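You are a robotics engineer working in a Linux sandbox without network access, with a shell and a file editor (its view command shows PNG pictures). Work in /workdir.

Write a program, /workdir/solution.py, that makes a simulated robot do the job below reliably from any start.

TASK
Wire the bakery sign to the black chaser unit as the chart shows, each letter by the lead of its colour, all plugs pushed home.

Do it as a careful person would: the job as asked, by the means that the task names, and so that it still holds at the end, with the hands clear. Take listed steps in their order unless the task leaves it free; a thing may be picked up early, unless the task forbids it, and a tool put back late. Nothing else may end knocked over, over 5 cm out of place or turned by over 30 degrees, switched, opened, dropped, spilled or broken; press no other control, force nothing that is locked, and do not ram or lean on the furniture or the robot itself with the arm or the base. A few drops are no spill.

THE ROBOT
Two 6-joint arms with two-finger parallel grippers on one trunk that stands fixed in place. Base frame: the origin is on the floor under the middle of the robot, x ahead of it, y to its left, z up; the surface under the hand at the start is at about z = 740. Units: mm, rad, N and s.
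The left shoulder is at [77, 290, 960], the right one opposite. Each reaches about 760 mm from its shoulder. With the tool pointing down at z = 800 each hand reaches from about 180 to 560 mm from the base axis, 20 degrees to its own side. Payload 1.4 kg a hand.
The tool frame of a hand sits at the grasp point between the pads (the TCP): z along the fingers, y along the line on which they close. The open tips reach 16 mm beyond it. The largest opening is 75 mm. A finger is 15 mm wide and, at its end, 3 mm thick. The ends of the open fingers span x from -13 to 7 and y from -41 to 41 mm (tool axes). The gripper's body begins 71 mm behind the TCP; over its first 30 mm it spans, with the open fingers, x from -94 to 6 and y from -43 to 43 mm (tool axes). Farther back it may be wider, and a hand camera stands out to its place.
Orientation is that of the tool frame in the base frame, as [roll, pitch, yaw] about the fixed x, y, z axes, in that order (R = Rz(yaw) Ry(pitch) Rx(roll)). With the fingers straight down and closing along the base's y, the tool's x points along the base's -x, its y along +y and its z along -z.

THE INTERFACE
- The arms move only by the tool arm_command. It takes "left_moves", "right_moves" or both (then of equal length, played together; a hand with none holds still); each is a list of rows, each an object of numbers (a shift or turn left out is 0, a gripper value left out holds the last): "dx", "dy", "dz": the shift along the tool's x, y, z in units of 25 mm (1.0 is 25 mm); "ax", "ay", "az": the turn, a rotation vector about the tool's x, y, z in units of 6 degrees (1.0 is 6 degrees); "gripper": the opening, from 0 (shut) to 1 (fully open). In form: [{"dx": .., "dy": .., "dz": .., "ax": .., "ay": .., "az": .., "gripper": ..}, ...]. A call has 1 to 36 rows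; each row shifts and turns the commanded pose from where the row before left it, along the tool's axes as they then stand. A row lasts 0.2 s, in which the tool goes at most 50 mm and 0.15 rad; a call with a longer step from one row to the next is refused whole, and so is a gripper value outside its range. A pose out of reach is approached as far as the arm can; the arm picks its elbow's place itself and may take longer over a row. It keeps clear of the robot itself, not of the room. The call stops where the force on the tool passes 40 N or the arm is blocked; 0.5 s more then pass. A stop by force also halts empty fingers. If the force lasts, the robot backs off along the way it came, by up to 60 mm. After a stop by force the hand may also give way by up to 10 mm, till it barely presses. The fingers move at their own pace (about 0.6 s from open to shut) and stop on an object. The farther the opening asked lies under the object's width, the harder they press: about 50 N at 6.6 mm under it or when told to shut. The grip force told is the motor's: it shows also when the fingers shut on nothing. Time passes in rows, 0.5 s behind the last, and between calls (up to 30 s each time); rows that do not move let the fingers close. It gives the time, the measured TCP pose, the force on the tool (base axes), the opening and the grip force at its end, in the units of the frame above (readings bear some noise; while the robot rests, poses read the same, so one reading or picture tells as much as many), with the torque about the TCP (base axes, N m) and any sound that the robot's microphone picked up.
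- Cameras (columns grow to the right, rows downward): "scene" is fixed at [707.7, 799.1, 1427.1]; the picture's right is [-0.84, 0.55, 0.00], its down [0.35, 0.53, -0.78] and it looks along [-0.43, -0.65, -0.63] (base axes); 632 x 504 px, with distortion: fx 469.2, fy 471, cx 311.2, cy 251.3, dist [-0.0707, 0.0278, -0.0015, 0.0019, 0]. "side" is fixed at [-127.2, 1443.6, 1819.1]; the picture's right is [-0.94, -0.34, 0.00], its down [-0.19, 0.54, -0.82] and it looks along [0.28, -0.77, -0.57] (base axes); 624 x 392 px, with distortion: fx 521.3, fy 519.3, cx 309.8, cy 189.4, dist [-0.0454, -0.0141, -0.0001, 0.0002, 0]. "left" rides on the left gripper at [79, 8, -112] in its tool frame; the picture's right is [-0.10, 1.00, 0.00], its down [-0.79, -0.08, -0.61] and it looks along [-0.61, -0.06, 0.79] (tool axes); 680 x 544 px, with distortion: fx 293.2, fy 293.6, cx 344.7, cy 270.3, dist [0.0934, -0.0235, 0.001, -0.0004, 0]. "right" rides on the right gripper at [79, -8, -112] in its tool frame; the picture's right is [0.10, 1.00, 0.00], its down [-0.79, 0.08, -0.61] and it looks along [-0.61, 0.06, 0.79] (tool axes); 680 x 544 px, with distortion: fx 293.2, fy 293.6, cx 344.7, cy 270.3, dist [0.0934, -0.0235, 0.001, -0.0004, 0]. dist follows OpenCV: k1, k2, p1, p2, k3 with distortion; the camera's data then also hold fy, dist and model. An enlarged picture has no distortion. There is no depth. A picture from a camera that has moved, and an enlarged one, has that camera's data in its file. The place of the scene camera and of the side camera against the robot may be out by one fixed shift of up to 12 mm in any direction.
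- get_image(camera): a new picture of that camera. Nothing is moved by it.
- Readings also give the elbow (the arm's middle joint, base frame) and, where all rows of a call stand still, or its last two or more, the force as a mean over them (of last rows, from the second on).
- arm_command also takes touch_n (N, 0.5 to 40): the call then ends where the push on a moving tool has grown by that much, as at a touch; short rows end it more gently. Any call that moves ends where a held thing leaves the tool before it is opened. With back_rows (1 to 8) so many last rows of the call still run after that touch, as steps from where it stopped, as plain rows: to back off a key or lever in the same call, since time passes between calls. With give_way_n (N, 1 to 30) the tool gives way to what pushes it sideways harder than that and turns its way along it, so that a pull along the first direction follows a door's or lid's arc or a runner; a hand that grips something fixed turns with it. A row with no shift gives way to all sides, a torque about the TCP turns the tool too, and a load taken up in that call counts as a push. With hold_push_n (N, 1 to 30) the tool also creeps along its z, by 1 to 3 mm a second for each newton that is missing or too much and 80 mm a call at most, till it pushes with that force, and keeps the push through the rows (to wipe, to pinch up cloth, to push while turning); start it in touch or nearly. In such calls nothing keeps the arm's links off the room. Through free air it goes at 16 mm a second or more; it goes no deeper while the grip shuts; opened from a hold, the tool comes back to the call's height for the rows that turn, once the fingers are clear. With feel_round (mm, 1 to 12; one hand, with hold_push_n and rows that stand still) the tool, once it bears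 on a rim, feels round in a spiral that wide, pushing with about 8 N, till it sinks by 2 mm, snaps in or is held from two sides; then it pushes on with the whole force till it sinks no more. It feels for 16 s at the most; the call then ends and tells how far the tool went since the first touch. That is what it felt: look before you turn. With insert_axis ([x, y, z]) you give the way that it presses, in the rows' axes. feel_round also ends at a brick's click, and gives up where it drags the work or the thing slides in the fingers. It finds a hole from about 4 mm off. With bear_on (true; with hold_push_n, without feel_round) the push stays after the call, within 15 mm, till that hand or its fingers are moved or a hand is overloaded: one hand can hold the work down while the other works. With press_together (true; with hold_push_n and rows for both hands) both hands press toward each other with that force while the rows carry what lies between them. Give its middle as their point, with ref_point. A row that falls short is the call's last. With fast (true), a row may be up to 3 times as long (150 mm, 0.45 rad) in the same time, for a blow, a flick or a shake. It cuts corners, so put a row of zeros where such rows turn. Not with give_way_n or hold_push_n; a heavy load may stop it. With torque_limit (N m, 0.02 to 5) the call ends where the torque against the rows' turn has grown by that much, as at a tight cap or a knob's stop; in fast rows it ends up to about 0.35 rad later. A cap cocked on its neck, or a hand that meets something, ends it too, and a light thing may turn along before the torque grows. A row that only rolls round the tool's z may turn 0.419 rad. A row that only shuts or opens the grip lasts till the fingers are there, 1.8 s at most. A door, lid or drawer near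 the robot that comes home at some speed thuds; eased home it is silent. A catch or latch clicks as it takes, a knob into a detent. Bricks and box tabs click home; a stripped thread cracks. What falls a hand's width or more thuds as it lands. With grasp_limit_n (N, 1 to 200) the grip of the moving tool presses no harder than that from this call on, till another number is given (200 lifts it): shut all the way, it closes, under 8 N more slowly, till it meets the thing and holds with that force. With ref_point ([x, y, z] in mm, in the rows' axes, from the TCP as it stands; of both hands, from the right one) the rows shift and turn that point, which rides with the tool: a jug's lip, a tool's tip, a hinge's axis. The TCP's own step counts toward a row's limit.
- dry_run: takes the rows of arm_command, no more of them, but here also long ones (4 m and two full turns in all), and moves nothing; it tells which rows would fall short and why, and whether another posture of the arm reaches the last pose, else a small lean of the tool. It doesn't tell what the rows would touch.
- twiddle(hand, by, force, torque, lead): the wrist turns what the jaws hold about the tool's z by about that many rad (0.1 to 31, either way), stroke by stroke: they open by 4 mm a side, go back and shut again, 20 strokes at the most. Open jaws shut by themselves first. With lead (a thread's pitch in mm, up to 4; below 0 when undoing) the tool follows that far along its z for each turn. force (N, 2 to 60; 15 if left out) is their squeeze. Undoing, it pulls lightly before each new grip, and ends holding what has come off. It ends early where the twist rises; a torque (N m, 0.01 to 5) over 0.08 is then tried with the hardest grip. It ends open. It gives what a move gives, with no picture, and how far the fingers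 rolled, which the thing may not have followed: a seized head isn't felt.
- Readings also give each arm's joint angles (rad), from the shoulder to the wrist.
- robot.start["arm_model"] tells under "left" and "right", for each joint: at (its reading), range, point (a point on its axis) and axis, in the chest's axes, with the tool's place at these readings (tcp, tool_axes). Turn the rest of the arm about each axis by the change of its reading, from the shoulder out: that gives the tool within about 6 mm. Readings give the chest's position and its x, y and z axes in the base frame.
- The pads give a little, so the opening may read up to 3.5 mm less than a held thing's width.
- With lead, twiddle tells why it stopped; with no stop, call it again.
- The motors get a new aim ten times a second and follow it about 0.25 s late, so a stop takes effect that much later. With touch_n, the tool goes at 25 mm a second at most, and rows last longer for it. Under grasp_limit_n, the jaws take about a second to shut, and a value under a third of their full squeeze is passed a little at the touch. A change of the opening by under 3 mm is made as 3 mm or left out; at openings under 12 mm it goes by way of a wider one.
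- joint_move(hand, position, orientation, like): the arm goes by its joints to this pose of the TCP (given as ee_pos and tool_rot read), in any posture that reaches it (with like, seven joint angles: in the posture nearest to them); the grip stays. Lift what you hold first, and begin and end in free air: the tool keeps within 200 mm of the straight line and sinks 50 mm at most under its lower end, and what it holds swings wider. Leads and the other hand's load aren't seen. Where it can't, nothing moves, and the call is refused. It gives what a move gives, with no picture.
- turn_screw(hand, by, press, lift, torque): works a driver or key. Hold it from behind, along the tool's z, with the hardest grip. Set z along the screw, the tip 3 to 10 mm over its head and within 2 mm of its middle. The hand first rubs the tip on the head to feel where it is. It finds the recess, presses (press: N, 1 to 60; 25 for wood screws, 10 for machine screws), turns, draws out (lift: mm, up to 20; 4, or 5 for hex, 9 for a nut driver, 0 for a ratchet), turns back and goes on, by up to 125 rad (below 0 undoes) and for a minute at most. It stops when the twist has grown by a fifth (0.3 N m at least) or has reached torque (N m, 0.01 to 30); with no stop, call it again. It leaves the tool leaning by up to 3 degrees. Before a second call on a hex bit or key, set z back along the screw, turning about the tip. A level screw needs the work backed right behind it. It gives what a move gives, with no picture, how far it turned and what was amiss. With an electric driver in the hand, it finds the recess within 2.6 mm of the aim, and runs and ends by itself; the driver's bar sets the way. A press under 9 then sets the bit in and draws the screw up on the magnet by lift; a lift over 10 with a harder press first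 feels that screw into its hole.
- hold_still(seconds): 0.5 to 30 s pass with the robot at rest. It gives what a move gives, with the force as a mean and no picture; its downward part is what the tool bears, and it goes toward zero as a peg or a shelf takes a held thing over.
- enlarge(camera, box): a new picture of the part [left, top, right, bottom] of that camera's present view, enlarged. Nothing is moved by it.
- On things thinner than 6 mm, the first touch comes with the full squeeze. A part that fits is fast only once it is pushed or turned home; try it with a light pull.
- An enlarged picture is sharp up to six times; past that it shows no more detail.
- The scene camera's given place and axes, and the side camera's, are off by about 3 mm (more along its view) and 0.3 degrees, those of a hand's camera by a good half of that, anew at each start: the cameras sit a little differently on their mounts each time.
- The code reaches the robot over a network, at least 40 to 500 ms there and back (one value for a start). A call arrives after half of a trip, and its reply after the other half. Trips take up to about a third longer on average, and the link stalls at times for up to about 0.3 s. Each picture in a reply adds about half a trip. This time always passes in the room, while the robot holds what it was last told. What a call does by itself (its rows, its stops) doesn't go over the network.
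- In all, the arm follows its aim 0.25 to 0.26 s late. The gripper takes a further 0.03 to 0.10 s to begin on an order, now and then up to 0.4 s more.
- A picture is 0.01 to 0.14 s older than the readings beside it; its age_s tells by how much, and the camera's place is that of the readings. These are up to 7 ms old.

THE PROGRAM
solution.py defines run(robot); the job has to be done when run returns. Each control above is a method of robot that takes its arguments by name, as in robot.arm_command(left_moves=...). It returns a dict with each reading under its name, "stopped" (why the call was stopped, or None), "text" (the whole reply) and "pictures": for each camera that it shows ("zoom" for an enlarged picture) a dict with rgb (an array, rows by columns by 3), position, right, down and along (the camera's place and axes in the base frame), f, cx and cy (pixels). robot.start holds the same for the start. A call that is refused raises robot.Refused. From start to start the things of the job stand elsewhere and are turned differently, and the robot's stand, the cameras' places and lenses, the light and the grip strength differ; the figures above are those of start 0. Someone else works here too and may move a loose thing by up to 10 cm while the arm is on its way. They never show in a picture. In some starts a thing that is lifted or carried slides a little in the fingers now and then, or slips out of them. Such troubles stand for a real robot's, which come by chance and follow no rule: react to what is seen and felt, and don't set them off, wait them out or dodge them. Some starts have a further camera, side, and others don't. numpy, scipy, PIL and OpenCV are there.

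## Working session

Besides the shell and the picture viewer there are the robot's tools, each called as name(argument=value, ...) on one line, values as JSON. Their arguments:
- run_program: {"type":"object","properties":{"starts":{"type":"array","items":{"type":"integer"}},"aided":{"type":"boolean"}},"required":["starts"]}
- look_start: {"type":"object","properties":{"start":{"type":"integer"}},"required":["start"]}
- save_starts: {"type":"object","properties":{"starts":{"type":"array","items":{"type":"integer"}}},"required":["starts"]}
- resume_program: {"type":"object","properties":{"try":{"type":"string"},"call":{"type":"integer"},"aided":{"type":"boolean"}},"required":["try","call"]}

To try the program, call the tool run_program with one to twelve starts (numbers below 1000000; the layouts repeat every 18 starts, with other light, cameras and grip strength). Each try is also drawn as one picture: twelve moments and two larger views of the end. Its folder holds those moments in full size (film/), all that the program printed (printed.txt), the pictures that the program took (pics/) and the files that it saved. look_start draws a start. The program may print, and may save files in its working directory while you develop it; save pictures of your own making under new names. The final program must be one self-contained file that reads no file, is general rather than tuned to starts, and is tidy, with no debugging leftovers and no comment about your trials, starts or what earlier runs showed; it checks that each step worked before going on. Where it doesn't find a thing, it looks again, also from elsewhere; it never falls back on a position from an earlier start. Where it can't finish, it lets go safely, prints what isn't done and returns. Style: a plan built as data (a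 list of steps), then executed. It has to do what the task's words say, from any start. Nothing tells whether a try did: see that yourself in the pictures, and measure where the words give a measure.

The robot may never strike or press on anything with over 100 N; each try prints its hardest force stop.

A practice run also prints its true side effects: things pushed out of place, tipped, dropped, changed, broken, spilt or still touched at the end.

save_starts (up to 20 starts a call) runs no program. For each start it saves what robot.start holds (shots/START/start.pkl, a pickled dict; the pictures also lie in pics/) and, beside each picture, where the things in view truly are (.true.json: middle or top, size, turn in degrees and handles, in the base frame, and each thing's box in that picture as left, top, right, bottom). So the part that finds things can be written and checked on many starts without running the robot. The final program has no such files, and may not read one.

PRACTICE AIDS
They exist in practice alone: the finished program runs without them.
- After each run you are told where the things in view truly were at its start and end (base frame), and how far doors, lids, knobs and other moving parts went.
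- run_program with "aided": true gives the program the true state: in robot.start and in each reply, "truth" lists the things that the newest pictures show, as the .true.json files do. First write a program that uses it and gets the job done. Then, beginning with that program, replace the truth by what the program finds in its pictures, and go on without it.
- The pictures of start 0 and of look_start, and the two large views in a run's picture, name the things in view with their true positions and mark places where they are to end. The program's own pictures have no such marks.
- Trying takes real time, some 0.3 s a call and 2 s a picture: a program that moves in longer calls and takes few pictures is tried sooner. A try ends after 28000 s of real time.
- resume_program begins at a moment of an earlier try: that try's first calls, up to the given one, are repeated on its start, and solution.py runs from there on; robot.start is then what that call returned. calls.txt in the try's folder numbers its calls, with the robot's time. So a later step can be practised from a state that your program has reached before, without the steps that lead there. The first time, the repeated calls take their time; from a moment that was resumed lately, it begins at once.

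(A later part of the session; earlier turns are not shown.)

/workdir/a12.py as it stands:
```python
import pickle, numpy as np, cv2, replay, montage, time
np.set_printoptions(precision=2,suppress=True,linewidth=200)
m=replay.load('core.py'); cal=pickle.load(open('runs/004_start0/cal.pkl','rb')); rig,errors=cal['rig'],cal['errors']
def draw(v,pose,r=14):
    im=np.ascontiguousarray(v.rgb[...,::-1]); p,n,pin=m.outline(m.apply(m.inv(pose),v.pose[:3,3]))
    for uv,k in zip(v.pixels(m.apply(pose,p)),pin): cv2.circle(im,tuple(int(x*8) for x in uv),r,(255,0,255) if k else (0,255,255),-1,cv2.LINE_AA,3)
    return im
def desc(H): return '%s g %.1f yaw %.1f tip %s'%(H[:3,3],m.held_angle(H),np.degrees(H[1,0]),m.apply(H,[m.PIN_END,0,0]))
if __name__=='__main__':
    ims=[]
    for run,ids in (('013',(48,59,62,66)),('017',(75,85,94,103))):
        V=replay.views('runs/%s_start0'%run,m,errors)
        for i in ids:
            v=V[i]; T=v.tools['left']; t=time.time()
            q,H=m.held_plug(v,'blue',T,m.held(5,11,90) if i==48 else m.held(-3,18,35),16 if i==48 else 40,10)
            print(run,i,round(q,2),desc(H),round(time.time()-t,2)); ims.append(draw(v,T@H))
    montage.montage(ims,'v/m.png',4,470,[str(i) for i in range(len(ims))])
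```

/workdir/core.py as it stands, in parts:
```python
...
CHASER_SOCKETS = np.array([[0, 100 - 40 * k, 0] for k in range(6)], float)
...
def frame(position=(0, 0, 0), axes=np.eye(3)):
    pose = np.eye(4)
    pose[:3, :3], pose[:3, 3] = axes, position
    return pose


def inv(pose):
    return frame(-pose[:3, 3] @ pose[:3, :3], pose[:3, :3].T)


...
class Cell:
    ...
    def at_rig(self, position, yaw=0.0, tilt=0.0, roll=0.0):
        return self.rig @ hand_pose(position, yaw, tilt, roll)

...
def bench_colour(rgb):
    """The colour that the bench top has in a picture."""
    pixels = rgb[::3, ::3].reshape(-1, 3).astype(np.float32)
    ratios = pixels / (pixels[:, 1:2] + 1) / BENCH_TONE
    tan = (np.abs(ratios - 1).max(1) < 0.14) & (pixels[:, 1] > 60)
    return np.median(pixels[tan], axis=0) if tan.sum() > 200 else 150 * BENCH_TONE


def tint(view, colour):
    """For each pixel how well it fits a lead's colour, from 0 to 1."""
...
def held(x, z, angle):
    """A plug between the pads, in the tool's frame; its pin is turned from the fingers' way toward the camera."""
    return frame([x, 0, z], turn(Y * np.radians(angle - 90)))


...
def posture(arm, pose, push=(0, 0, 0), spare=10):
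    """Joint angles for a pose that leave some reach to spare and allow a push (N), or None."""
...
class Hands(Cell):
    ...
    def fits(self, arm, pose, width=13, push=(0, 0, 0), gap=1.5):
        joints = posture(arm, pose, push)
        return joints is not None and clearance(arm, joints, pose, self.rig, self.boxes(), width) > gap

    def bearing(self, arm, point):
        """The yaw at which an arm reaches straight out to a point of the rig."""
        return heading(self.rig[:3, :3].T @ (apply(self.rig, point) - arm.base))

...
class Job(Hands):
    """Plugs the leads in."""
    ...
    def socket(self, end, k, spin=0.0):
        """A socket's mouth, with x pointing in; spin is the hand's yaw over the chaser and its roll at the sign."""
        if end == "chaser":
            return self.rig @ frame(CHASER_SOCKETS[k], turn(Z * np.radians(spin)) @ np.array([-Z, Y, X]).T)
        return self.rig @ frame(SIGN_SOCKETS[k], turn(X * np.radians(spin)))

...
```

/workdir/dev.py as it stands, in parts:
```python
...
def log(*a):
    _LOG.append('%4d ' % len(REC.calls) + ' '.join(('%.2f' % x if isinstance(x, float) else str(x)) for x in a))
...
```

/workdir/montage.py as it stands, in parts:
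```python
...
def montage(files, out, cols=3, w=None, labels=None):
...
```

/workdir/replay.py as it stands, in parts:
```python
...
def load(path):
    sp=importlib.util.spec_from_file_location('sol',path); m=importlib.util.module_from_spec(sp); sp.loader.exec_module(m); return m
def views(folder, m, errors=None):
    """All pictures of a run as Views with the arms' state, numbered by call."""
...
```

```bash
cd /workdir; for s in 0 1 2; do echo "--- $s"; grep -E "=====|survey|TROUBLE|shift|close look|take|stopped|sides" runs/029_start$s/log.txt | cut -c1-170 | awk '{k=$2$3$4; if (c[k]++<9) print}' | head -0; done; sed -n 1,12p runs/029_start0/log.txt | cut -c1-220; grep -A60 "sign orange" runs/029_start0/log.txt | cut -c1-200
```

```text
--- 0
--- 1
--- 2
  43 sides {'red': 'left', 'yellow': 'right', 'blue': 'left', 'white': 'left', 'green': 'right'} {'red': 0.9887047602245396, 'orange': 0.0, 'yellow': 0.9828739504198656, 'green': 0.9411729574748822, 'blue': 0.94729938651
  43 ===== chaser yellow 3 t=52
  44 survey right yellow [('0.98', 'rig [ -88.2 -380.3  -29.6] h 176'), ('0.51', 'rig [ 109.4 -390.3  -29.6] h 155')] [array([ -86., -385.,  -30.]), array([ 220., -408.,  -30.])]
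  44 take right -1 -10
  46 close look 0.36 q 0.11 rig [ -71.1 -386.7  -29.6] h -165 moved [17.2 -6.1 -0. ]
  46 TROUBLE the yellow plug is not where it was
  48 survey right yellow [('0.98', 'rig [ -88.1 -380.2  -29.6] h 176'), ('0.81', 'rig [ 215.6 -398.2  -29.6] h -4')] [array([ -86., -385.,  -30.]), array([ 219., -409.,  -30.])]
  48 take right -1 -10
  50 close look 0.37 q 0.15 rig [ -77.4 -376.6  -29.6] h 174 moved [10.6  3.8 -0. ]
  50 TROUBLE the yellow plug is not where it was
  52 survey right yellow [('0.98', 'rig [ -88.3 -380.3  -29.6] h 176'), ('0.51', 'rig [  40.2 -388.3  -29.6] h -169')] [array([ -86., -385.,  -30.]), array([ 219., -409.,  -30.])]
  52 take right -1 -10
 416 ===== sign orange 6 t=695
 418 survey right orange [('0.89', 'rig [  4.7 -77.  -29.6] h -100')] []
 421 survey left orange [('0.73', 'rig [   8.  -123.1  -29.6] h 101'), ('0.71', 'rig [  13.7 -133.7  -29.6] h -76'), ('0.68', 'rig [ 89.2 -78.6 -29.6] h 23')] []
 424 survey right orange [('0.79', 'rig [ 15.  -64.1 -29.6] h -115'), ('0.52', 'rig [ 94.5  -2.7 -29.6] h -70')] []
 426 survey right orange [('0.70', 'rig [ 155.4 -194.5  -29.6] h -64'), ('0.68', 'rig [ 20.8 -94.9 -29.6] h -160'), ('0.64', 'rig [ 91.2 -46.4 -29.6] h 29')] []
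 426 TROUBLE the orange plug lies where no hand can take it
 429 survey right orange [('0.89', 'rig [  4.4 -77.  -29.6] h -97')] []
 432 survey left orange [('0.70', 'rig [  20.3 -137.   -29.6] h -142'), ('0.70', 'rig [  11.1 -136.3  -29.6] h -61'), ('0.65', 'rig [ 89.4 -79.3 -29.6] h 20'), ('0.51', 'rig [  55.9 -110.4  -29.6] h 4
 435 survey right orange [('0.79', 'rig [ 15.1 -63.5 -29.6] h -115'), ('0.52', 'rig [ 94.4  -1.  -29.6] h -70')] []
 437 survey right orange [('0.68', 'rig [ 20.4 -95.2 -29.6] h -157'), ('0.68', 'rig [ 155.4 -194.8  -29.6] h -61'), ('0.64', 'rig [ 89.5 -46.  -29.6] h 32')] []
 437 shift right -1 -10 to rig [  60.  -238.   -29.6] h -33
 439 close look 0.99 q 0.28 rig [ 154.  -192.4  -29.5] h -65 moved [-1.4  2.3  0.1]
 444 shut 12.60 off [ 1.8  2.2 -1.6]
 452 survey right orange [('0.98', 'rig [  57.2 -246.3  -29.6] h -88'), ('0.88', 'rig [  4.5 -77.  -29.6] h -100'), ('0.56', 'rig [ 25.7 -37.3 -29.6] h -145')] []
 452 take right 1 22
 454 close look 1.00 q 1.00 rig [  56.  -246.3  -29.5] h -88 moved [-1.3 -0.   0.1]
 458 shut 12.60 off [-1.3  0.5 -1.2]
 461 in hand 0.72 c [-8.3  0.5 13.7] g -68.3 tip [-29.7   0.5  22.2] guess c [-8.5  0.  14.6] g -68.2
 464 insert right sign 6 spin 0
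 469 face: landed [0.4 6.9 0.9] light 1.3 pressed 2.8 [2.8 6.7 1.5] [-13.5  -2.2   0. ]
 472 peck [ 0.  -0.5] landed [0.3 0.1] gain 3.3 [ 6.1 -0.6  0.9]
 473    [heard: snap]
 473    shove 13: depth 8.9 [10.2 -0.3  0.4] 11.90
 477  yC: yS: bC:.13 bS:..19 wC:.17 wS:.16 rC:.17 rS:.21 gC:.13 gS:.19 oC:.13 oS:.13
 484 VERDICT 8/12 g 0/-0.5 r 0/-0.5 y X/X b 0/-0.5 w 1/-0.5 o X/X
```

View /workdir/runs/029_start0/film.png

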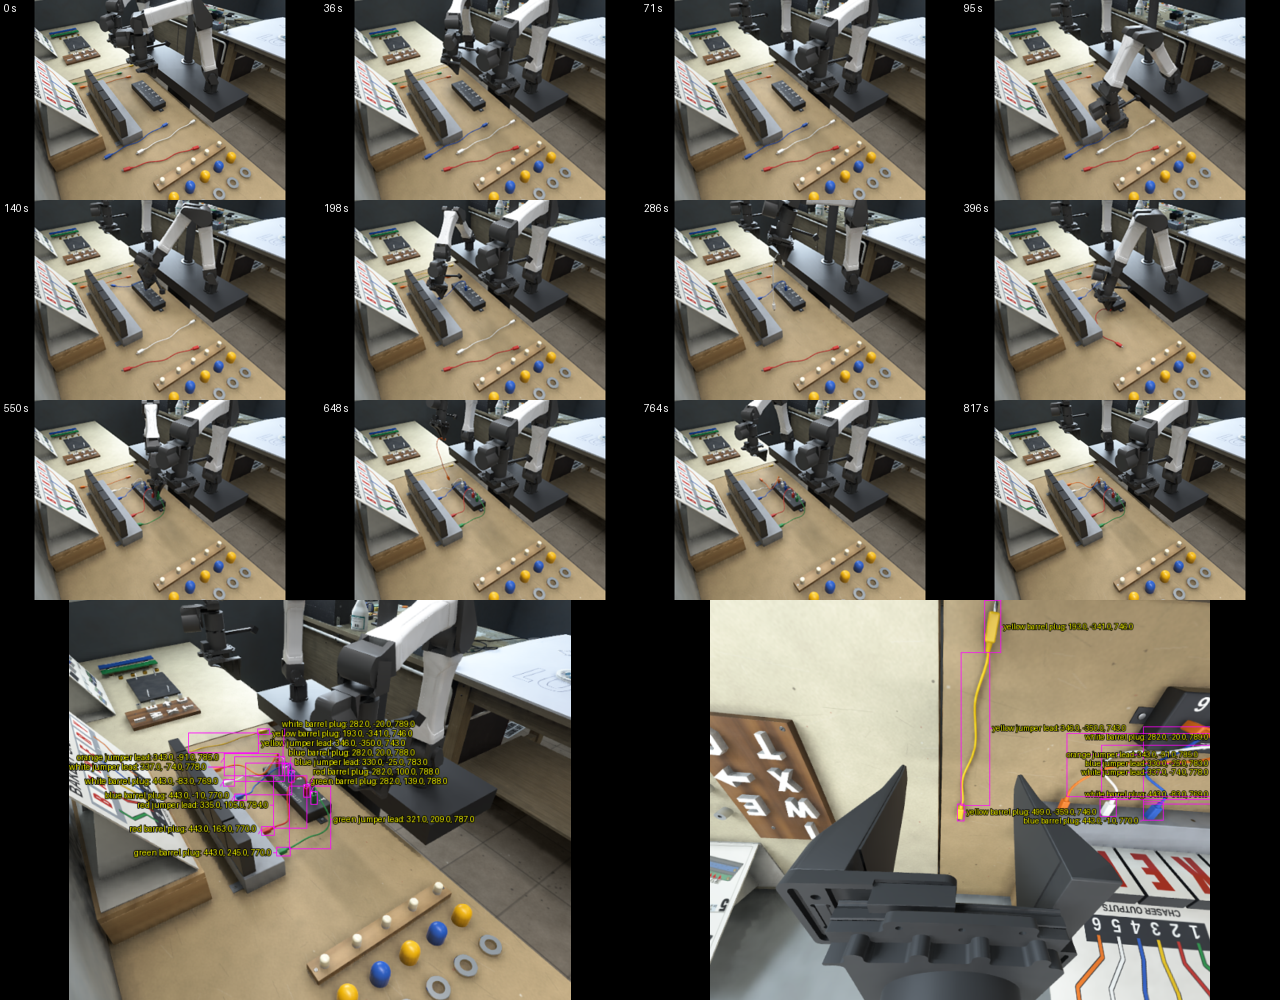

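```bash
cd /workdir && cat > cp.py <<'E'
"""cp.py cols width RUN:call,call-call ... -> v/m.png"""
import pickle,cv2,sys,glob,montage
ims=[];tags=[]
for spec in sys.argv[3:]:
    run,calls=spec.split(':'); a,b=run.split('_') if '_' in run else (run,'')
    d=pickle.load(open(glob.glob('runs/%s_start%s/rec.pkl'%(a,b or '*'))[0],'rb'))
    for c in calls.split(','):
        for i in range(int(c.split('-')[0]),int(c.split('-')[-1])+1):
            r=d['calls'][i-1][2]
            for cam,p in (r.get('pictures') or {}).items():
                ims.append(cv2.cvtColor(cv2.imdecode(p['png'],1),cv2.COLOR_RGB2BGR)); tags.append('%s:%d %s'%(run,i,cam))
montage.montage(ims,'v/m.png',int(sys.argv[1]),int(sys.argv[2]),tags)
E
python3 cp.py 3 520 029_0:40,44,46,418,426,439; grep -E "=====|survey|TROUBLE|shift|close look|take|stopped" runs/029_start2/log.txt | cut -c1-190 | awk '{k=$2$3$4$5$6; if (c[k]++<2) print}' | head -50
```

```text
  43 ===== chaser blue 4 t=56
  44 survey left blue [('0.73', 'rig [ 42.  272.9 -29.6] h -165')] [array([ 40., 270., -30.]), array([341., 326., -30.])]
  45 survey right blue [] [array([ 40., 270., -30.]), array([341., 326., -30.])]
  47 survey left blue [('0.87', 'rig [334.9 328.8 -29.6] h 12')] [array([ 40., 270., -30.]), array([341., 326., -30.])]
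  47 TROUBLE there is no place to which the blue plug can be moved
  49 survey left blue [('0.74', 'rig [ 42.5 272.9 -29.6] h -165')] [array([ 40., 270., -30.]), array([341., 326., -30.])]
  50 survey right blue [] [array([ 40., 270., -30.]), array([341., 326., -30.])]
  52 survey left blue [('0.84', 'rig [334.9 328.7 -29.6] h 15')] [array([ 40., 270., -30.]), array([341., 326., -30.])]
  52 TROUBLE there is no place to which the blue plug can be moved
  54 survey left blue [('0.76', 'rig [ 42.2 272.8 -29.6] h -165')] [array([ 40., 270., -30.]), array([341., 326., -30.])]
  57 survey left blue [('0.88', 'rig [334.7 328.5 -29.6] h 15')] [array([ 40., 270., -30.]), array([341., 326., -30.])]
  59 survey left blue [('0.76', 'rig [ 41.1 272.8 -29.6] h -165')] [array([ 40., 270., -30.]), array([341., 326., -30.])]
  62 survey left blue [('0.84', 'rig [334.4 328.1 -29.6] h 15')] [array([ 40., 270., -30.]), array([341., 326., -30.])]
  64 survey left blue [('0.73', 'rig [ 41.8 272.8 -29.6] h -168')] [array([ 40., 270., -30.]), array([341., 326., -30.])]
  69 survey left blue [('0.71', 'rig [ 41.8 272.9 -29.6] h -168')] [array([ 40., 270., -30.]), array([341., 326., -30.])]
  72 survey left blue [('0.83', 'rig [335.7 328.7 -29.6] h 12')] [array([ 40., 270., -30.]), array([341., 326., -30.])]
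  73 ===== sign blue 4 t=107
  73 ===== chaser yellow 3 t=107
  74 survey left yellow [] [array([ -52., -366.,  -30.]), array([ 251., -406.,  -30.])]
  75 survey right yellow [] [array([ -52., -366.,  -30.]), array([ 251., -406.,  -30.])]
  77 survey left yellow [] [array([ -52., -366.,  -30.]), array([ 251., -406.,  -30.])]
  82 survey right yellow [] [array([ -53., -366.,  -30.]), array([ 250., -407.,  -30.])]
  88 survey right yellow [('0.92', 'rig [ -48.5 -363.2  -29.6] h 174')] [array([ -53., -366.,  -30.]), array([ 251., -406.,  -30.])]
  88 take right -1 -10
  90 close look 0.92 q 0.89 rig [ -46.9 -361.1  -29.2] h 173 moved [1.6 2.1 0.4]
 127 ===== sign yellow 3 t=200
 130 survey left yellow [('0.65', 'rig [ 19.6 -14.4 -29.6] h -132')] [array([-2., 17., 12.]), array([161.,  19., -30.])]
 132 survey left yellow [('0.67', 'rig [ 10.2  31.5 -29.6] h -129')] [array([-2., 17., 12.]), array([161.,  19., -30.])]
 134 survey left yellow [('0.69', 'rig [ 13.3 -18.2 -29.6] h 105')] [array([-2., 17., 12.]), array([161.,  19., -30.])]
 136 survey left yellow [('0.70', 'rig [160.9  22.9 -29.6] h -66'), ('0.64', 'rig [ 20.4  14.3 -29.6] h 174')] [array([-2., 17., 12.]), array([161.,  19., -30.])]
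 136 TROUBLE the yellow plug lies where no hand can take it
 139 survey left yellow [('0.71', 'rig [ 11.3 -14.  -29.6] h -78'), ('0.64', 'rig [ 10.2 -16.2 -29.6] h -57')] [array([-2., 17., 12.]), array([161.,  19., -30.])]
 141 survey left yellow [('0.72', 'rig [ 11.6  31.1 -29.6] h -126')] [array([-2., 17., 12.]), array([161.,  19., -30.])]
 143 survey left yellow [('0.67', 'rig [ 13.9 -18.3 -29.6] h 108'), ('0.54', 'rig [ 72.9  90.4 -29.6] h 48')] [array([-2., 17., 12.]), array([161.,  19., -30.])]
 145 survey left yellow [('0.71', 'rig [160.4  23.2 -29.6] h -66'), ('0.66', 'rig [ 20.2  15.8 -29.6] h 174')] [array([-2., 17., 12.]), array([161.,  19., -30.])]
 145 TROUBLE the yellow plug lies where no hand can take it
 150 survey left yellow [('0.68', 'rig [ 11.2  31.2 -29.6] h -126')] [array([-2., 17., 12.]), array([161.,  19., -30.])]
 152 survey left yellow [('0.76', 'rig [161.   24.2 -29.6] h -60'), ('0.70', 'rig [ 13.3 -18.1 -29.6] h 105'), ('0.55', 'rig [ 83.4  91.4 -29.6] h 168')] [array([-2., 17., 12.]), array([161.
 154 survey left yellow [('0.72', 'rig [ 20.7  13.5 -29.6] h 171'), ('0.70', 'rig [160.9  23.5 -29.6] h -63')] [array([-2., 17., 13.]), array([161.,  18., -29.])]
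 157 survey left yellow [('0.73', 'rig [  6.3  -2.9 -29.6] h 102'), ('0.64', 'rig [ 20.  -15.6 -29.6] h -132')] [array([-2., 17., 12.]), array([161.,  19., -30.])]
 159 survey left yellow [('0.78', 'rig [ 10.5  30.9 -29.6] h -132')] [array([-2., 17., 13.]), array([161.,  19., -29.])]
 161 survey left yellow [('0.79', 'rig [161.4  23.6 -29.6] h -60'), ('0.70', 'rig [ 12.7 -18.  -29.6] h 105')] [array([-2., 17., 13.]), array([161.,  18., -29.])]
 168 survey left yellow [('0.74', 'rig [ 10.5  31.7 -29.6] h -129')] [array([-2., 17., 13.]), array([161.,  18., -29.])]
 170 survey left yellow [('0.76', 'rig [159.9  23.  -29.6] h -57'), ('0.68', 'rig [ 14.1 -18.6 -29.6] h 108'), ('0.56', 'rig [ 83.1  91.2 -29.6] h 168')] [array([-2., 17., 13.]), array([161.
 172 survey left yellow [('0.70', 'rig [ 20.4  13.7 -29.6] h 171'), ('0.68', 'rig [160.7  23.3 -29.6] h -66')] [array([-2., 17., 13.]), array([161.,  18., -29.])]
 181 survey left yellow [('0.69', 'rig [160.6  23.1 -29.6] h -66'), ('0.67', 'rig [ 20.3  13.8 -29.6] h 174')] [array([-2., 17., 13.]), array([161.,  18., -29.])]
 182 ===== chaser white 5 t=300
 183 survey left white [('0.84', 'rig [-76.9 321.9 -29.6] h -165'), ('0.67', 'rig [102.8 502.5 -29.6] h 51'), ('0.61', 'rig [ 21.4 501.8 -29.6] h 60'), ('0.61', 'rig [-58.4 499.6 -29.6] h -1
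 183 take left -1 -10
 185 close look 0.97 q 0.82 rig [-76.3 322.7 -29. ] h -165 moved [0.6 0.8 0.6]
```

View /workdir/v/m.png

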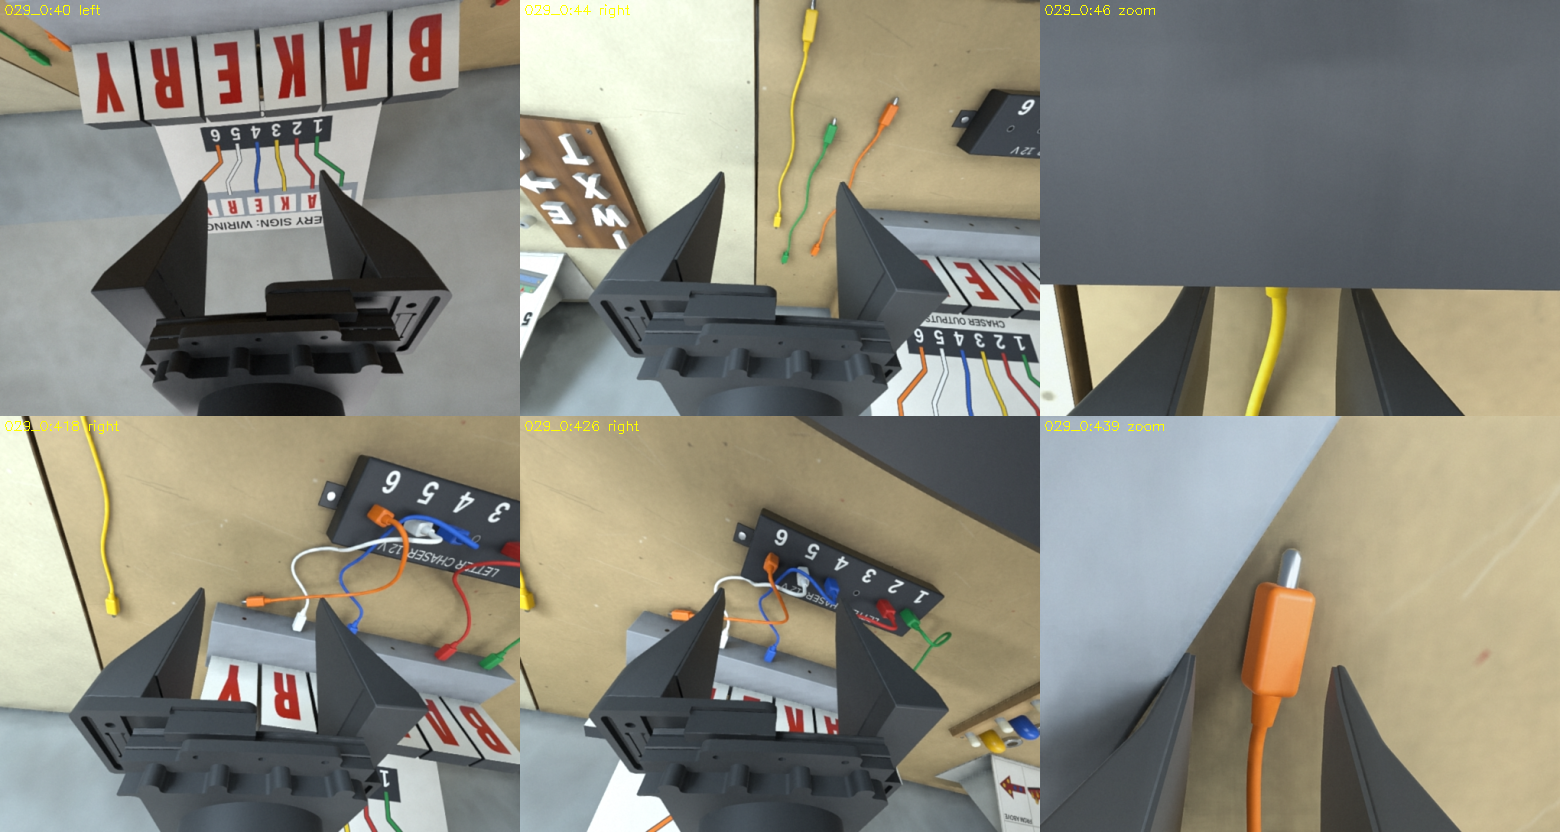

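```bash
cd /workdir && python3 cp.py 3 520 029_2:44,75,88,130,136,183; for s in 0 1 2; do echo "-- $s"; grep -E "=====|insert .* chaser|close look|take|shift" runs/029_start$s/log.txt | cut -c1-100 | awk '/=====/{printf "\n%s %s %s:", $3,$4,$5} /insert/{printf " spin %s",$NF} /take/{if($2=="take")printf " take %s %s %s",$3,$4,$5} /close look/{if(n++<40){sub(/moved.*/,""); $1=$2=$3=""; printf " [%s]",$0}}' | cut -c1-230; done; echo; awk '/chaser blue/,/sign blue/' runs/029_start1/log.txt | cut -c1-150
```

```text
-- 0

chaser yellow 3: take right -1 -10 [   0.36 q 0.11 rig [ -71.1 -386.7 -29.6] h -165] take right -1 -10 [   0.37 q 0.15 rig [ -77.4 -376.6 -29.6] h 174] take right -1 -10 [   0.35 q 0.12 rig [ -69.4 -388.3 -29.6] h -166] take right
sign yellow 3:
chaser blue 4: take left -1 -10 [   1.00 q 0.94 rig [ 46.6 244.3 -29.7] h -177] spin -83
sign blue 4: take right 1 22 [   1.00 q 0.97 rig [ 130.2 -216.2 -29.6] h -44]
chaser white 5: [   0.98 q 0.97 rig [222.9 315. -29.7] h 2] take left -1 -10 [   0.99 q 0.78 rig [-76.1 311.5 -29.2] h -150] spin -72
sign white 5: take right 1 22 [   0.99 q 0.99 rig [ 119.3 -257.4 -29.4] h -64]
chaser red 2: take left -1 -10 [   1.00 q 0.91 rig [ 13. 432. -29.8] h 166] spin -74
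sign red 2: take left 1 22 [   1.00 q 0.97 rig [147.8 152.2 -29.9] h 67]
chaser green 1: take right -1 -10 [   1.00 q 0.94 rig [ 32. -328.5 -29.6] h 172] spin 79
sign green 1: take left 1 30 [   1.00 q 0.94 rig [150.6 174.1 -29.6] h -27]
chaser orange 6: take right -1 -10 [   1.00 q 0.96 rig [ 2.4 -249.7 -29.4] h -177] spin 78
sign orange 6: [   0.99 q 0.28 rig [ 154. -192.4 -29.5] h -65] take right 1 22 [   1.00 q 1.00 rig [ 56. -246.3 -29.5] h -88]
-- 1

chaser yellow 3: take right -1 -10 [   1.00 q 0.95 rig [ -51.8 -390.1 -29.3] h 176] spin 55
sign yellow 3: take left 1 26 [   1.00 q 0.99 rig [151.1 135.4 -29.6] h -22]
chaser blue 4: take left -1 -10 [   1.00 q 0.87 rig [-57.2 291.8 -29.6] h -179] take left -1 -10 [   1.00 q 0.79 rig [ 45.9 291.4 -29.5] h -170] spin -92
sign blue 4: take right 1 22 [   1.00 q 0.99 rig [ 133.6 -202.8 -30. ] h -81]
chaser white 5: take left -1 -10 [   0.88 q 0.85 rig [-80.1 380.1 -29.1] h 172] spin -66
sign white 5: take right 1 22 [   0.97 q 1.00 rig [ 118. -258.9 -29.3] h -58]
chaser red 2: take left -1 -10 [   1.00 q 0.90 rig [ 27.6 376.5 -29.6] h -177] spin -68
sign red 2: take left 1 22 [   1.00 q 0.98 rig [146.1 133.3 -29.5] h 78]
chaser green 1: take right -1 -10 [   1.00 q 0.94 rig [ -50.4 -352.9 -29.7] h -179] take right -1 -10 [   0.99 q 0.74 rig [ 80.6 -331.6 -29.5] h -156] spin 60
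sign green 1: take left 1 22 [   1.00 q 1.00 rig [117.8 165.6 -29.8] h -87]
chaser orange 6: take right -1 -10 [   1.00 q 0.96 rig [ -22.8 -288.2 -29.4] h -165] spin 58 spin 58
sign orange 6: take right 1 22 [   1.00 q 0.97 rig [ 141.7 -204.9 -29.2] h -70]
-- 2

chaser blue 4:
sign blue 4:
chaser yellow 3: take right -1 -10 [   0.92 q 0.89 rig [ -46.9 -361.1 -29.2] h 173] spin 52
sign yellow 3:
chaser white 5: take left -1 -10 [   0.97 q 0.82 rig [-76.3 322.7 -29. ] h -165] spin -40
sign white 5:
chaser red 2: take left -1 -10 [   1.00 q 0.89 rig [ -2. 404.1 -29.6] h -176] spin -25
sign red 2: take left 1 22 [   1.00 q 1.00 rig [132.3 177.4 -29.7] h 93]
chaser green 1: take right -1 -10 [   1.00 q 0.93 rig [ 63.6 -272.6 -29.6] h -172] spin 56
sign green 1:
chaser orange 6: take right -1 -10 [   0.91 q 0.68 rig [ -49.8 -287.4 -29.4] h -176] spin 42
sign orange 6: take right 1 22 [   0.95 q 0.99 rig [ 132.3 -224.5 -29.4] h -74]

 124 ===== chaser blue 4 t=199
 126 survey left blue [('0.98', 'rig [-57.5 291.3 -29.6] h -180'), ('0.85', 'rig [245.1 295.  -29.6] h -3')] [array([-47., 293., -30.]), array([260., 
 126 take left -1 -10
 128 close look 1.00 q 0.87 rig [-57.2 291.8 -29.6] h -179 moved [0.3 0.5 0.1]
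 133 shut 12.50 off [-1.3  1.1  0.7]
 138 in hand 0.72 c [ 5.   1.1 12.8] g 115.5 tip [25.8  1.   2.9] guess c [ 4.   0.  13.7] g 79.6
 143 pivoted [ 59.8 108.5 -10.9] 12.70
 146 in hand 0.68 c [-8.9  0.1 19.5] g 44.7 tip [ 7.3  0.1 35.8] guess c [-9.4  1.1 18.8] g 22.0
 151 pivoted [ 54.9 112.2   0.5] 12.70
 154 in hand 0.91 c [-8.8  0.2 17.2] g 55.2 tip [10.1  0.3 30.3] guess c [-12.6   0.1  17.2] g 22.0
 154 TROUBLE the blue plug does not turn in the fingers
 160 survey left blue [('0.86', 'rig [ 45.4 291.6 -29.6] h -170'), ('0.82', 'rig [115.8 152.4 -29.6] h 166')] [array([ 55., 293., -30.]), array([122.,
 160 take left -1 -10
 162 close look 1.00 q 0.79 rig [ 45.9 291.4 -29.5] h -170 moved [ 0.5 -0.3  0.1]
 166 shut 12.50 off [ 0.1  0.1 -0.6]
 171 in hand 0.72 c [ 5.8  0.3 13.9] g 109.2 tip [27.5  0.2  6.4] guess c [ 5.8  0.  12.6] g 80.0
 176 pivoted [ 51.5 106.8  -8.5] 13.00
 179 in hand 0.89 c [-7.6  0.5 21.2] g 34.4 tip [ 5.4  0.4 40.1] guess c [-9.4  0.3 20. ] g 22.0
 183 in hand 0.93 c [-5.7  1.3 18.9] g 36.8 tip [ 8.1  1.4 37.3] guess c [-7.6  0.5 21.2] g 34.4
 186 insert left chaser 4 spin -92
 191 face: landed [0.4 7.1 0.3] light 1.9 pressed 3.1 [ 3.1  7.9 -1.2] [-0.2 -1.1  8.5]
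 194 peck [0.  2.2] landed [0.1 2.6] gain 2.0 [ 5.1 -0.4  1.4]
 195    shove 13: depth 4.6 [6.6 0.6 1.9] 12.00
 196    shove 17: depth 5.1 [7.  1.3 1.8] 12.00
 197    [heard: snap]
 197    shove 21: depth 7.4 [9.3 1.3 2.1] 12.00
 200 ===== sign blue 4 t=346
```

View /workdir/v/m.png

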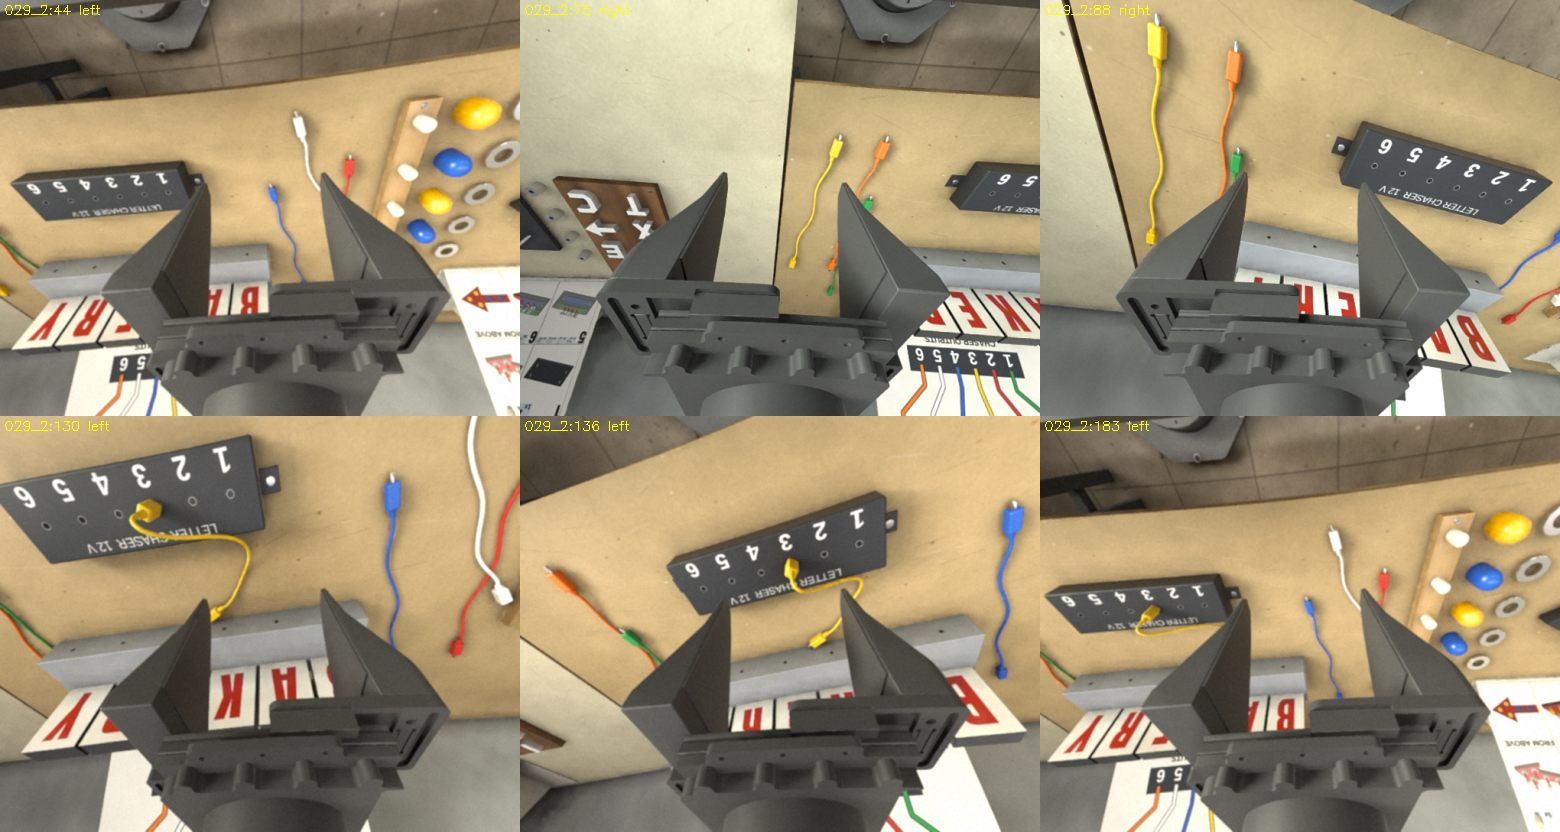

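```bash
cd /workdir && cat > a20.py <<'E'
import sys,re,glob
for f in sorted(glob.glob('runs/%s*/log.txt'%sys.argv[1])):
    print(f); line=''
    on=False
    for l in open(f):
        if '=====' in l:
            if line: print(line)
            on='chaser' in l; line=' '.join(l.split()[3:5]) if on else ''
        elif on:
            m=re.search(r'^ *(\d+) in hand (\S+) c \[(.*?)\] g (\S+)',l)
            if m: c=[float(x) for x in m.group(3).split()]; line+=' | %s: %s (%.0f,%.0f) g%.0f'%(m.group(1),m.group(2),c[0],c[2],float(m.group(4)))
            m=re.search(r'pivoted \[(.*?)\]',l)
            if m: c=[float(x) for x in m.group(1).split()]; line+=' P(%.0f,%.0f)'%(c[0],c[2])
    if line: print(line)
E
python3 a20.py 029; python3 cp.py 4 400 029_1:138,146,154,171,179,183,126,160
```

```text
runs/029_start0/log.txt
yellow 3
blue 4 | 80: 0.81 (2,13) g77 P(49,2) | 88: 0.87 (-6,18) g32 | 92: 0.93 (-8,20) g34
white 5 | 168: 0.47 (10,12) g98 P(50,0) | 176: 0.59 (-2,18) g20 | 180: 0.65 (-4,19) g21
red 2 | 239: 0.83 (6,12) g78 P(50,-0) | 247: 0.84 (-5,20) g26 | 251: 0.92 (-6,20) g28
green 1 | 310: 0.87 (5,14) g84 P(52,1) | 318: 0.94 (-6,21) g29 | 322: 0.94 (-5,21) g30
orange 6 | 389: 0.96 (4,11) g85 P(49,2) | 397: 0.93 (-9,18) g37 | 401: 0.91 (-8,17) g38
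runs/029_start1/log.txt
yellow 3 | 69: 0.86 (5,13) g84 P(49,2) | 77: 0.83 (-6,20) g27 | 81: 0.92 (-6,21) g29
blue 4 | 138: 0.72 (5,13) g116 P(60,-11) | 146: 0.68 (-9,20) g45 P(55,0) | 154: 0.91 (-9,17) g55 | 171: 0.72 (6,14) g109 P(52,-8) | 179: 0.89 (-8,21) g34 | 183: 0.93 (-6,19) g37
white 5 | 243: 0.50 (6,7) g66 P(55,3) | 251: 0.64 (-2,16) g37 | 255: 0.43 (-1,17) g40
red 2 | 318: 0.76 (7,12) g83 P(55,4) | 326: 0.98 (-3,18) g36 | 330: 0.98 (-1,18) g37
green 1 | 387: 0.67 (7,14) g124 P(58,-14) | 395: 0.59 (-9,22) g-5 P(56,1) | 403: 0.66 (-12,20) g59 | 420: 0.78 (9,10) g96 P(53,-5) | 428: 0.81 (-0,17) g13 | 432: 0.89 (-1,17) g20
orange 6 | 491: 0.66 (6,13) g82 P(52,5) | 499: 0.89 (-3,19) g27 | 503: 0.94 (-3,19) g29 | 527: 0.93 (-4,19) g28
runs/029_start2/log.txt
blue 4
yellow 3 | 100: 0.85 (6,10) g79 P(50,5) | 108: 0.90 (-6,19) g29 | 112: 0.87 (-4,18) g29
white 5 | 194: 0.47 (10,6) g53 P(53,5) | 202: 0.68 (-2,18) g23 | 206: 0.63 (1,14) g23
red 2 | 257: 0.81 (4,11) g89 P(51,-0) | 265: 0.94 (-6,18) g29 | 269: 0.80 (-5,17) g27
green 1 | 337: 0.84 (5,16) g79 P(49,-1) | 345: 0.85 (-4,21) g36 | 349: 0.91 (-4,22) g37
orange 6 | 430: 0.77 (7,10) g86 P(49,5) | 438: 0.88 (-5,20) g21 | 442: 0.88 (-4,19) g21
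```

View /workdir/v/m.png

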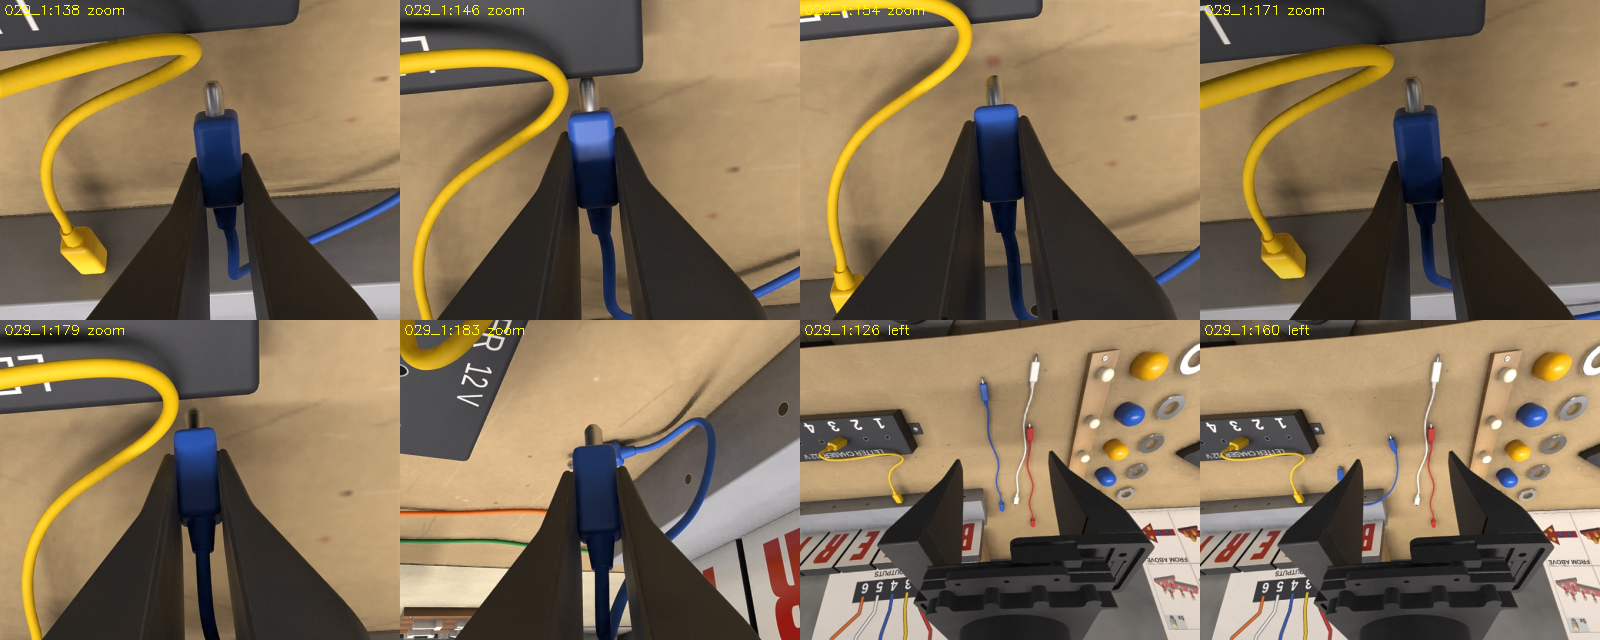

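```bash
cd /workdir && cat a15.py | head -30; cat a14.py | head -30
```

```text
import pickle, numpy as np, replay, time
m=replay.load('core.py'); from numpy import array
np.set_printoptions(precision=0,suppress=True,linewidth=200)
st=pickle.load(open('shots/0/start.pkl','rb')); A={n:m.Arm(n,st) for n in m.SIDE}
X,Y,Z=m.X,m.Y,m.Z
for rx,ry in ((262,-70),(262,120),(330,40),(395,-70),(395,120)):
    rig=m.frame([rx,ry,776]); at=lambda p,yaw,t: rig@m.hand_pose(p,yaw,t)@m.frame(-m.PAD)
    print('RIG',rx,ry); t0=time.time()
    for n,a in A.items():
        s=a.side
        ok=lambda T,push=(0,0,0): m.posture(a,T,push) is not None
        print(' ',n,'pivot',[(t,ok(at((72,112*s,-12),0,28+max(0,t-15)),-X*2.5),ok(at((49,112*s,2),0,t),-X*2.5)) for t in (5,13,21)])
        out=[]
        for k in range(6):
            p=m.CHASER_SOCKETS[k]+Z*20; az=m.heading(m.apply(rig,p)-a.base)
            g=[g for g in (20,28,36) if ok(at(p,az,g),-Z*25) and ok(at(p+Z*50,az,g))]
            out.append('%d:%s'%(k+1,g))
        print('     chaser',' '.join(out))
        print('     sign  ',' '.join('%d:%s'%(k+1,[t for t in (22,30) if ok(at(m.SIGN_SOCKETS[k]-X*18,0,t),X*20)]) for k in range(6)))
        print('     trail ',' '.join('%d:%s'%(y,[t for t in (22,30) if ok(at((105,y,-30),0,t))]) for y in (210,170,100,35,-35,-100,-170,-210)))
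        o=[]
        for y in (210,170,100,35,-35,-100,-170,-210):
            p=array([85,y,310]); az=m.heading(m.apply(rig,p)-a.base)
            o.append('%d:%s'%(y,min([t for t in (20,30,45,60,75) if ok(at(p,az,t))],default=None)))
        print('     lay   ',' '.join(o))
print(time.time()-t0)
import pickle, numpy as np, cv2, replay, montage, time, json, sys
from a12 import m, draw
ims=[];tags=[]
for s in map(int,sys.argv[1:]):
    st=pickle.load(open('shots/%d/start.pkl'%s,'rb'))
    for name in m.SIDE:
        a=m.Arm(name,st); v=a.first; v.arm=a
        tr=json.load(open('shots/%d/pics/000_%s.true.json'%(s,name)))
        tr=tr if isinstance(tr,list) else tr.get('things',tr)
        im=np.ascontiguousarray(v.rgb[...,::-1]); out=[]
        for col in m.COLOURS:
            t=time.time(); f=m.lying_plugs(v,col,746.4)
            for sc,p in f:
                if sc>0.3:
                    out.append('%s %.2f (%.0f %.0f) %.0f'%(col,sc,p[0,3],p[1,3],m.heading(p[:3,0])))
                    uv=v.pixels(m.apply(p,[[0,0,0],[30,0,0]])).astype(int); cv2.arrowedLine(im,tuple(map(int,uv[0])),tuple(map(int,uv[1])),(255,0,255),1); cv2.putText(im,'%s %.2f'%(col[0],sc),tuple(map(int,uv[0]+8)),0,.4,(0,0,0),1)
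        print(s,name,'; '.join(out))
        print('    true', '; '.join('%s (%.0f %.0f)'%(t['name'].split()[0],*t['centre'][:2]) for t in tr if 'plug' in t['name']))
        ims.append(im);tags.append('%d %s'%(s,name))
montage.montage(ims,'v/m.png',3,640,tags)
```

```bash
cd /workdir && nproc && cat > a21.py <<'E'
import pickle, numpy as np, replay
m=replay.load('core.py')
st=pickle.load(open('shots/0/start.pkl','rb'))
class R: start=st
c=m.Job(R())
for rx,ry in ((270,-70),(270,110),(335,-70),(335,40),(335,120),(390,-30),(390,40),(390,110)):
    c.rig=m.frame([rx,ry,776]); out=[]
    for n,k in (('right',0),('right',2),('left',3),('left',4)):
        a=c.arms[n]; y=m.CHASER_SOCKETS[k,1]; o=[]
        for tilt in (25,40,55):
            best=None
            for aside in range(-100,231,10):
                p=np.array([60,y-a.side*aside,265])
                if m.posture(a,c.at_rig(p,c.bearing(a,p),tilt)) is not None: best=aside
            o.append(best)
        H=m.held(-5,20,29); sp=[s for s in range(-100,101,20) if c.fits(a,c.socket('chaser',k,s)@m.frame(m.X*-14)@m.inv(H),push=-m.Z*25)]
        out.append('%d:%s sp%s..%s'%(k+1,o,min(sp,default=None),max(sp,default=None)))
    print((rx,ry),' '.join(out))
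E
python3 a21.py; cat > a22.py <<'E'
import replay,numpy as np,cv2,montage,sys
m=replay.load('core.py')
ims=[];tags=[]
for run,calls in (('029_start2',((75,'yellow'),(44,'blue'),(130,'yellow'),(194,'white'))),('029_start0',((418,'orange'),(168,'white'))),('029_start1',((243,'white'),(255,'white')))):
    V=replay.views('runs/'+run,m)
    for n,col in calls:
        v=V[n]; t=m.tint(v,col); im=v.rgb[...,::-1].copy()
        ims+= [im,np.dstack([t*255]*3).astype(np.uint8)]; tags+=['%s %d'%(run,n),col]
        print(run,n,v.arm.balance,m.bench_colour(v.rgb))
montage.montage(ims,'v/m.png',4,400,tags)
E
python3 a22.py
```

```text
2
(270, -70) 1:[60, 150, 230] sp80..100 3:[140, 230, 230] sp80..100 4:[0, 90, 180] sp-100..-80 5:[-40, 50, 140] sp-100..-80
(270, 110) 1:[None, -30, 50] sp80..100 3:[-40, 50, 130] sp80..100 4:[180, 230, 230] sp-100..-80 5:[140, 230, 230] sp-100..-80
(335, -70) 1:[10, 110, 200] sp-40..100 3:[90, 190, 230] sp-60..100 4:[-50, 50, 140] sp-100..40 5:[-90, 10, 100] sp-100..-60
(335, 40) 1:[-100, 0, 90] sp60..100 3:[-20, 80, 170] sp-40..100 4:[60, 160, 230] sp-100..40 5:[20, 120, 210] sp-100..40
(335, 120) 1:[None, -80, 10] sp40..100 3:[-100, 0, 90] sp60..100 4:[140, 230, 230] sp-100..60 5:[100, 200, 230] sp-100..60
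(390, -30) 1:[-100, 20, 120] sp-40..100 3:[-20, 100, 200] sp-60..100 4:[-80, 40, 140] sp-100..40 5:[None, 0, 100] sp-100..40
(390, 40) 1:[None, -50, 50] sp0..100 3:[-90, 30, 130] sp-40..100 4:[-10, 110, 210] sp-100..60 5:[-50, 70, 170] sp-100..60
(390, 110) 1:[None, None, -20] sp40..60 3:[None, -40, 60] sp0..100 4:[60, 180, 230] sp-100..60 5:[20, 140, 230] sp-100..60
029_start2 75 [1.05278689 1.         0.91284672] [205. 186. 138.]
029_start2 44 [0.97714286 1.         1.03456311] [191. 164. 117.]
029_start2 130 [0.97714286 1.         1.03456311] [194. 166. 120.]
029_start2 194 [0.97714286 1.         1.03456311] [181. 153. 105.]
029_start0 418 [1.05058824 1.         0.95724771] [178. 164. 129.]
029_start0 168 [1.00428571 1.         0.96920354] [177. 156. 120.]
029_start1 243 [0.96251497 1.         1.00326923] [154. 128.  93.]
029_start1 255 [0.96251497 1.         1.00326923] [204. 173. 129.]
```

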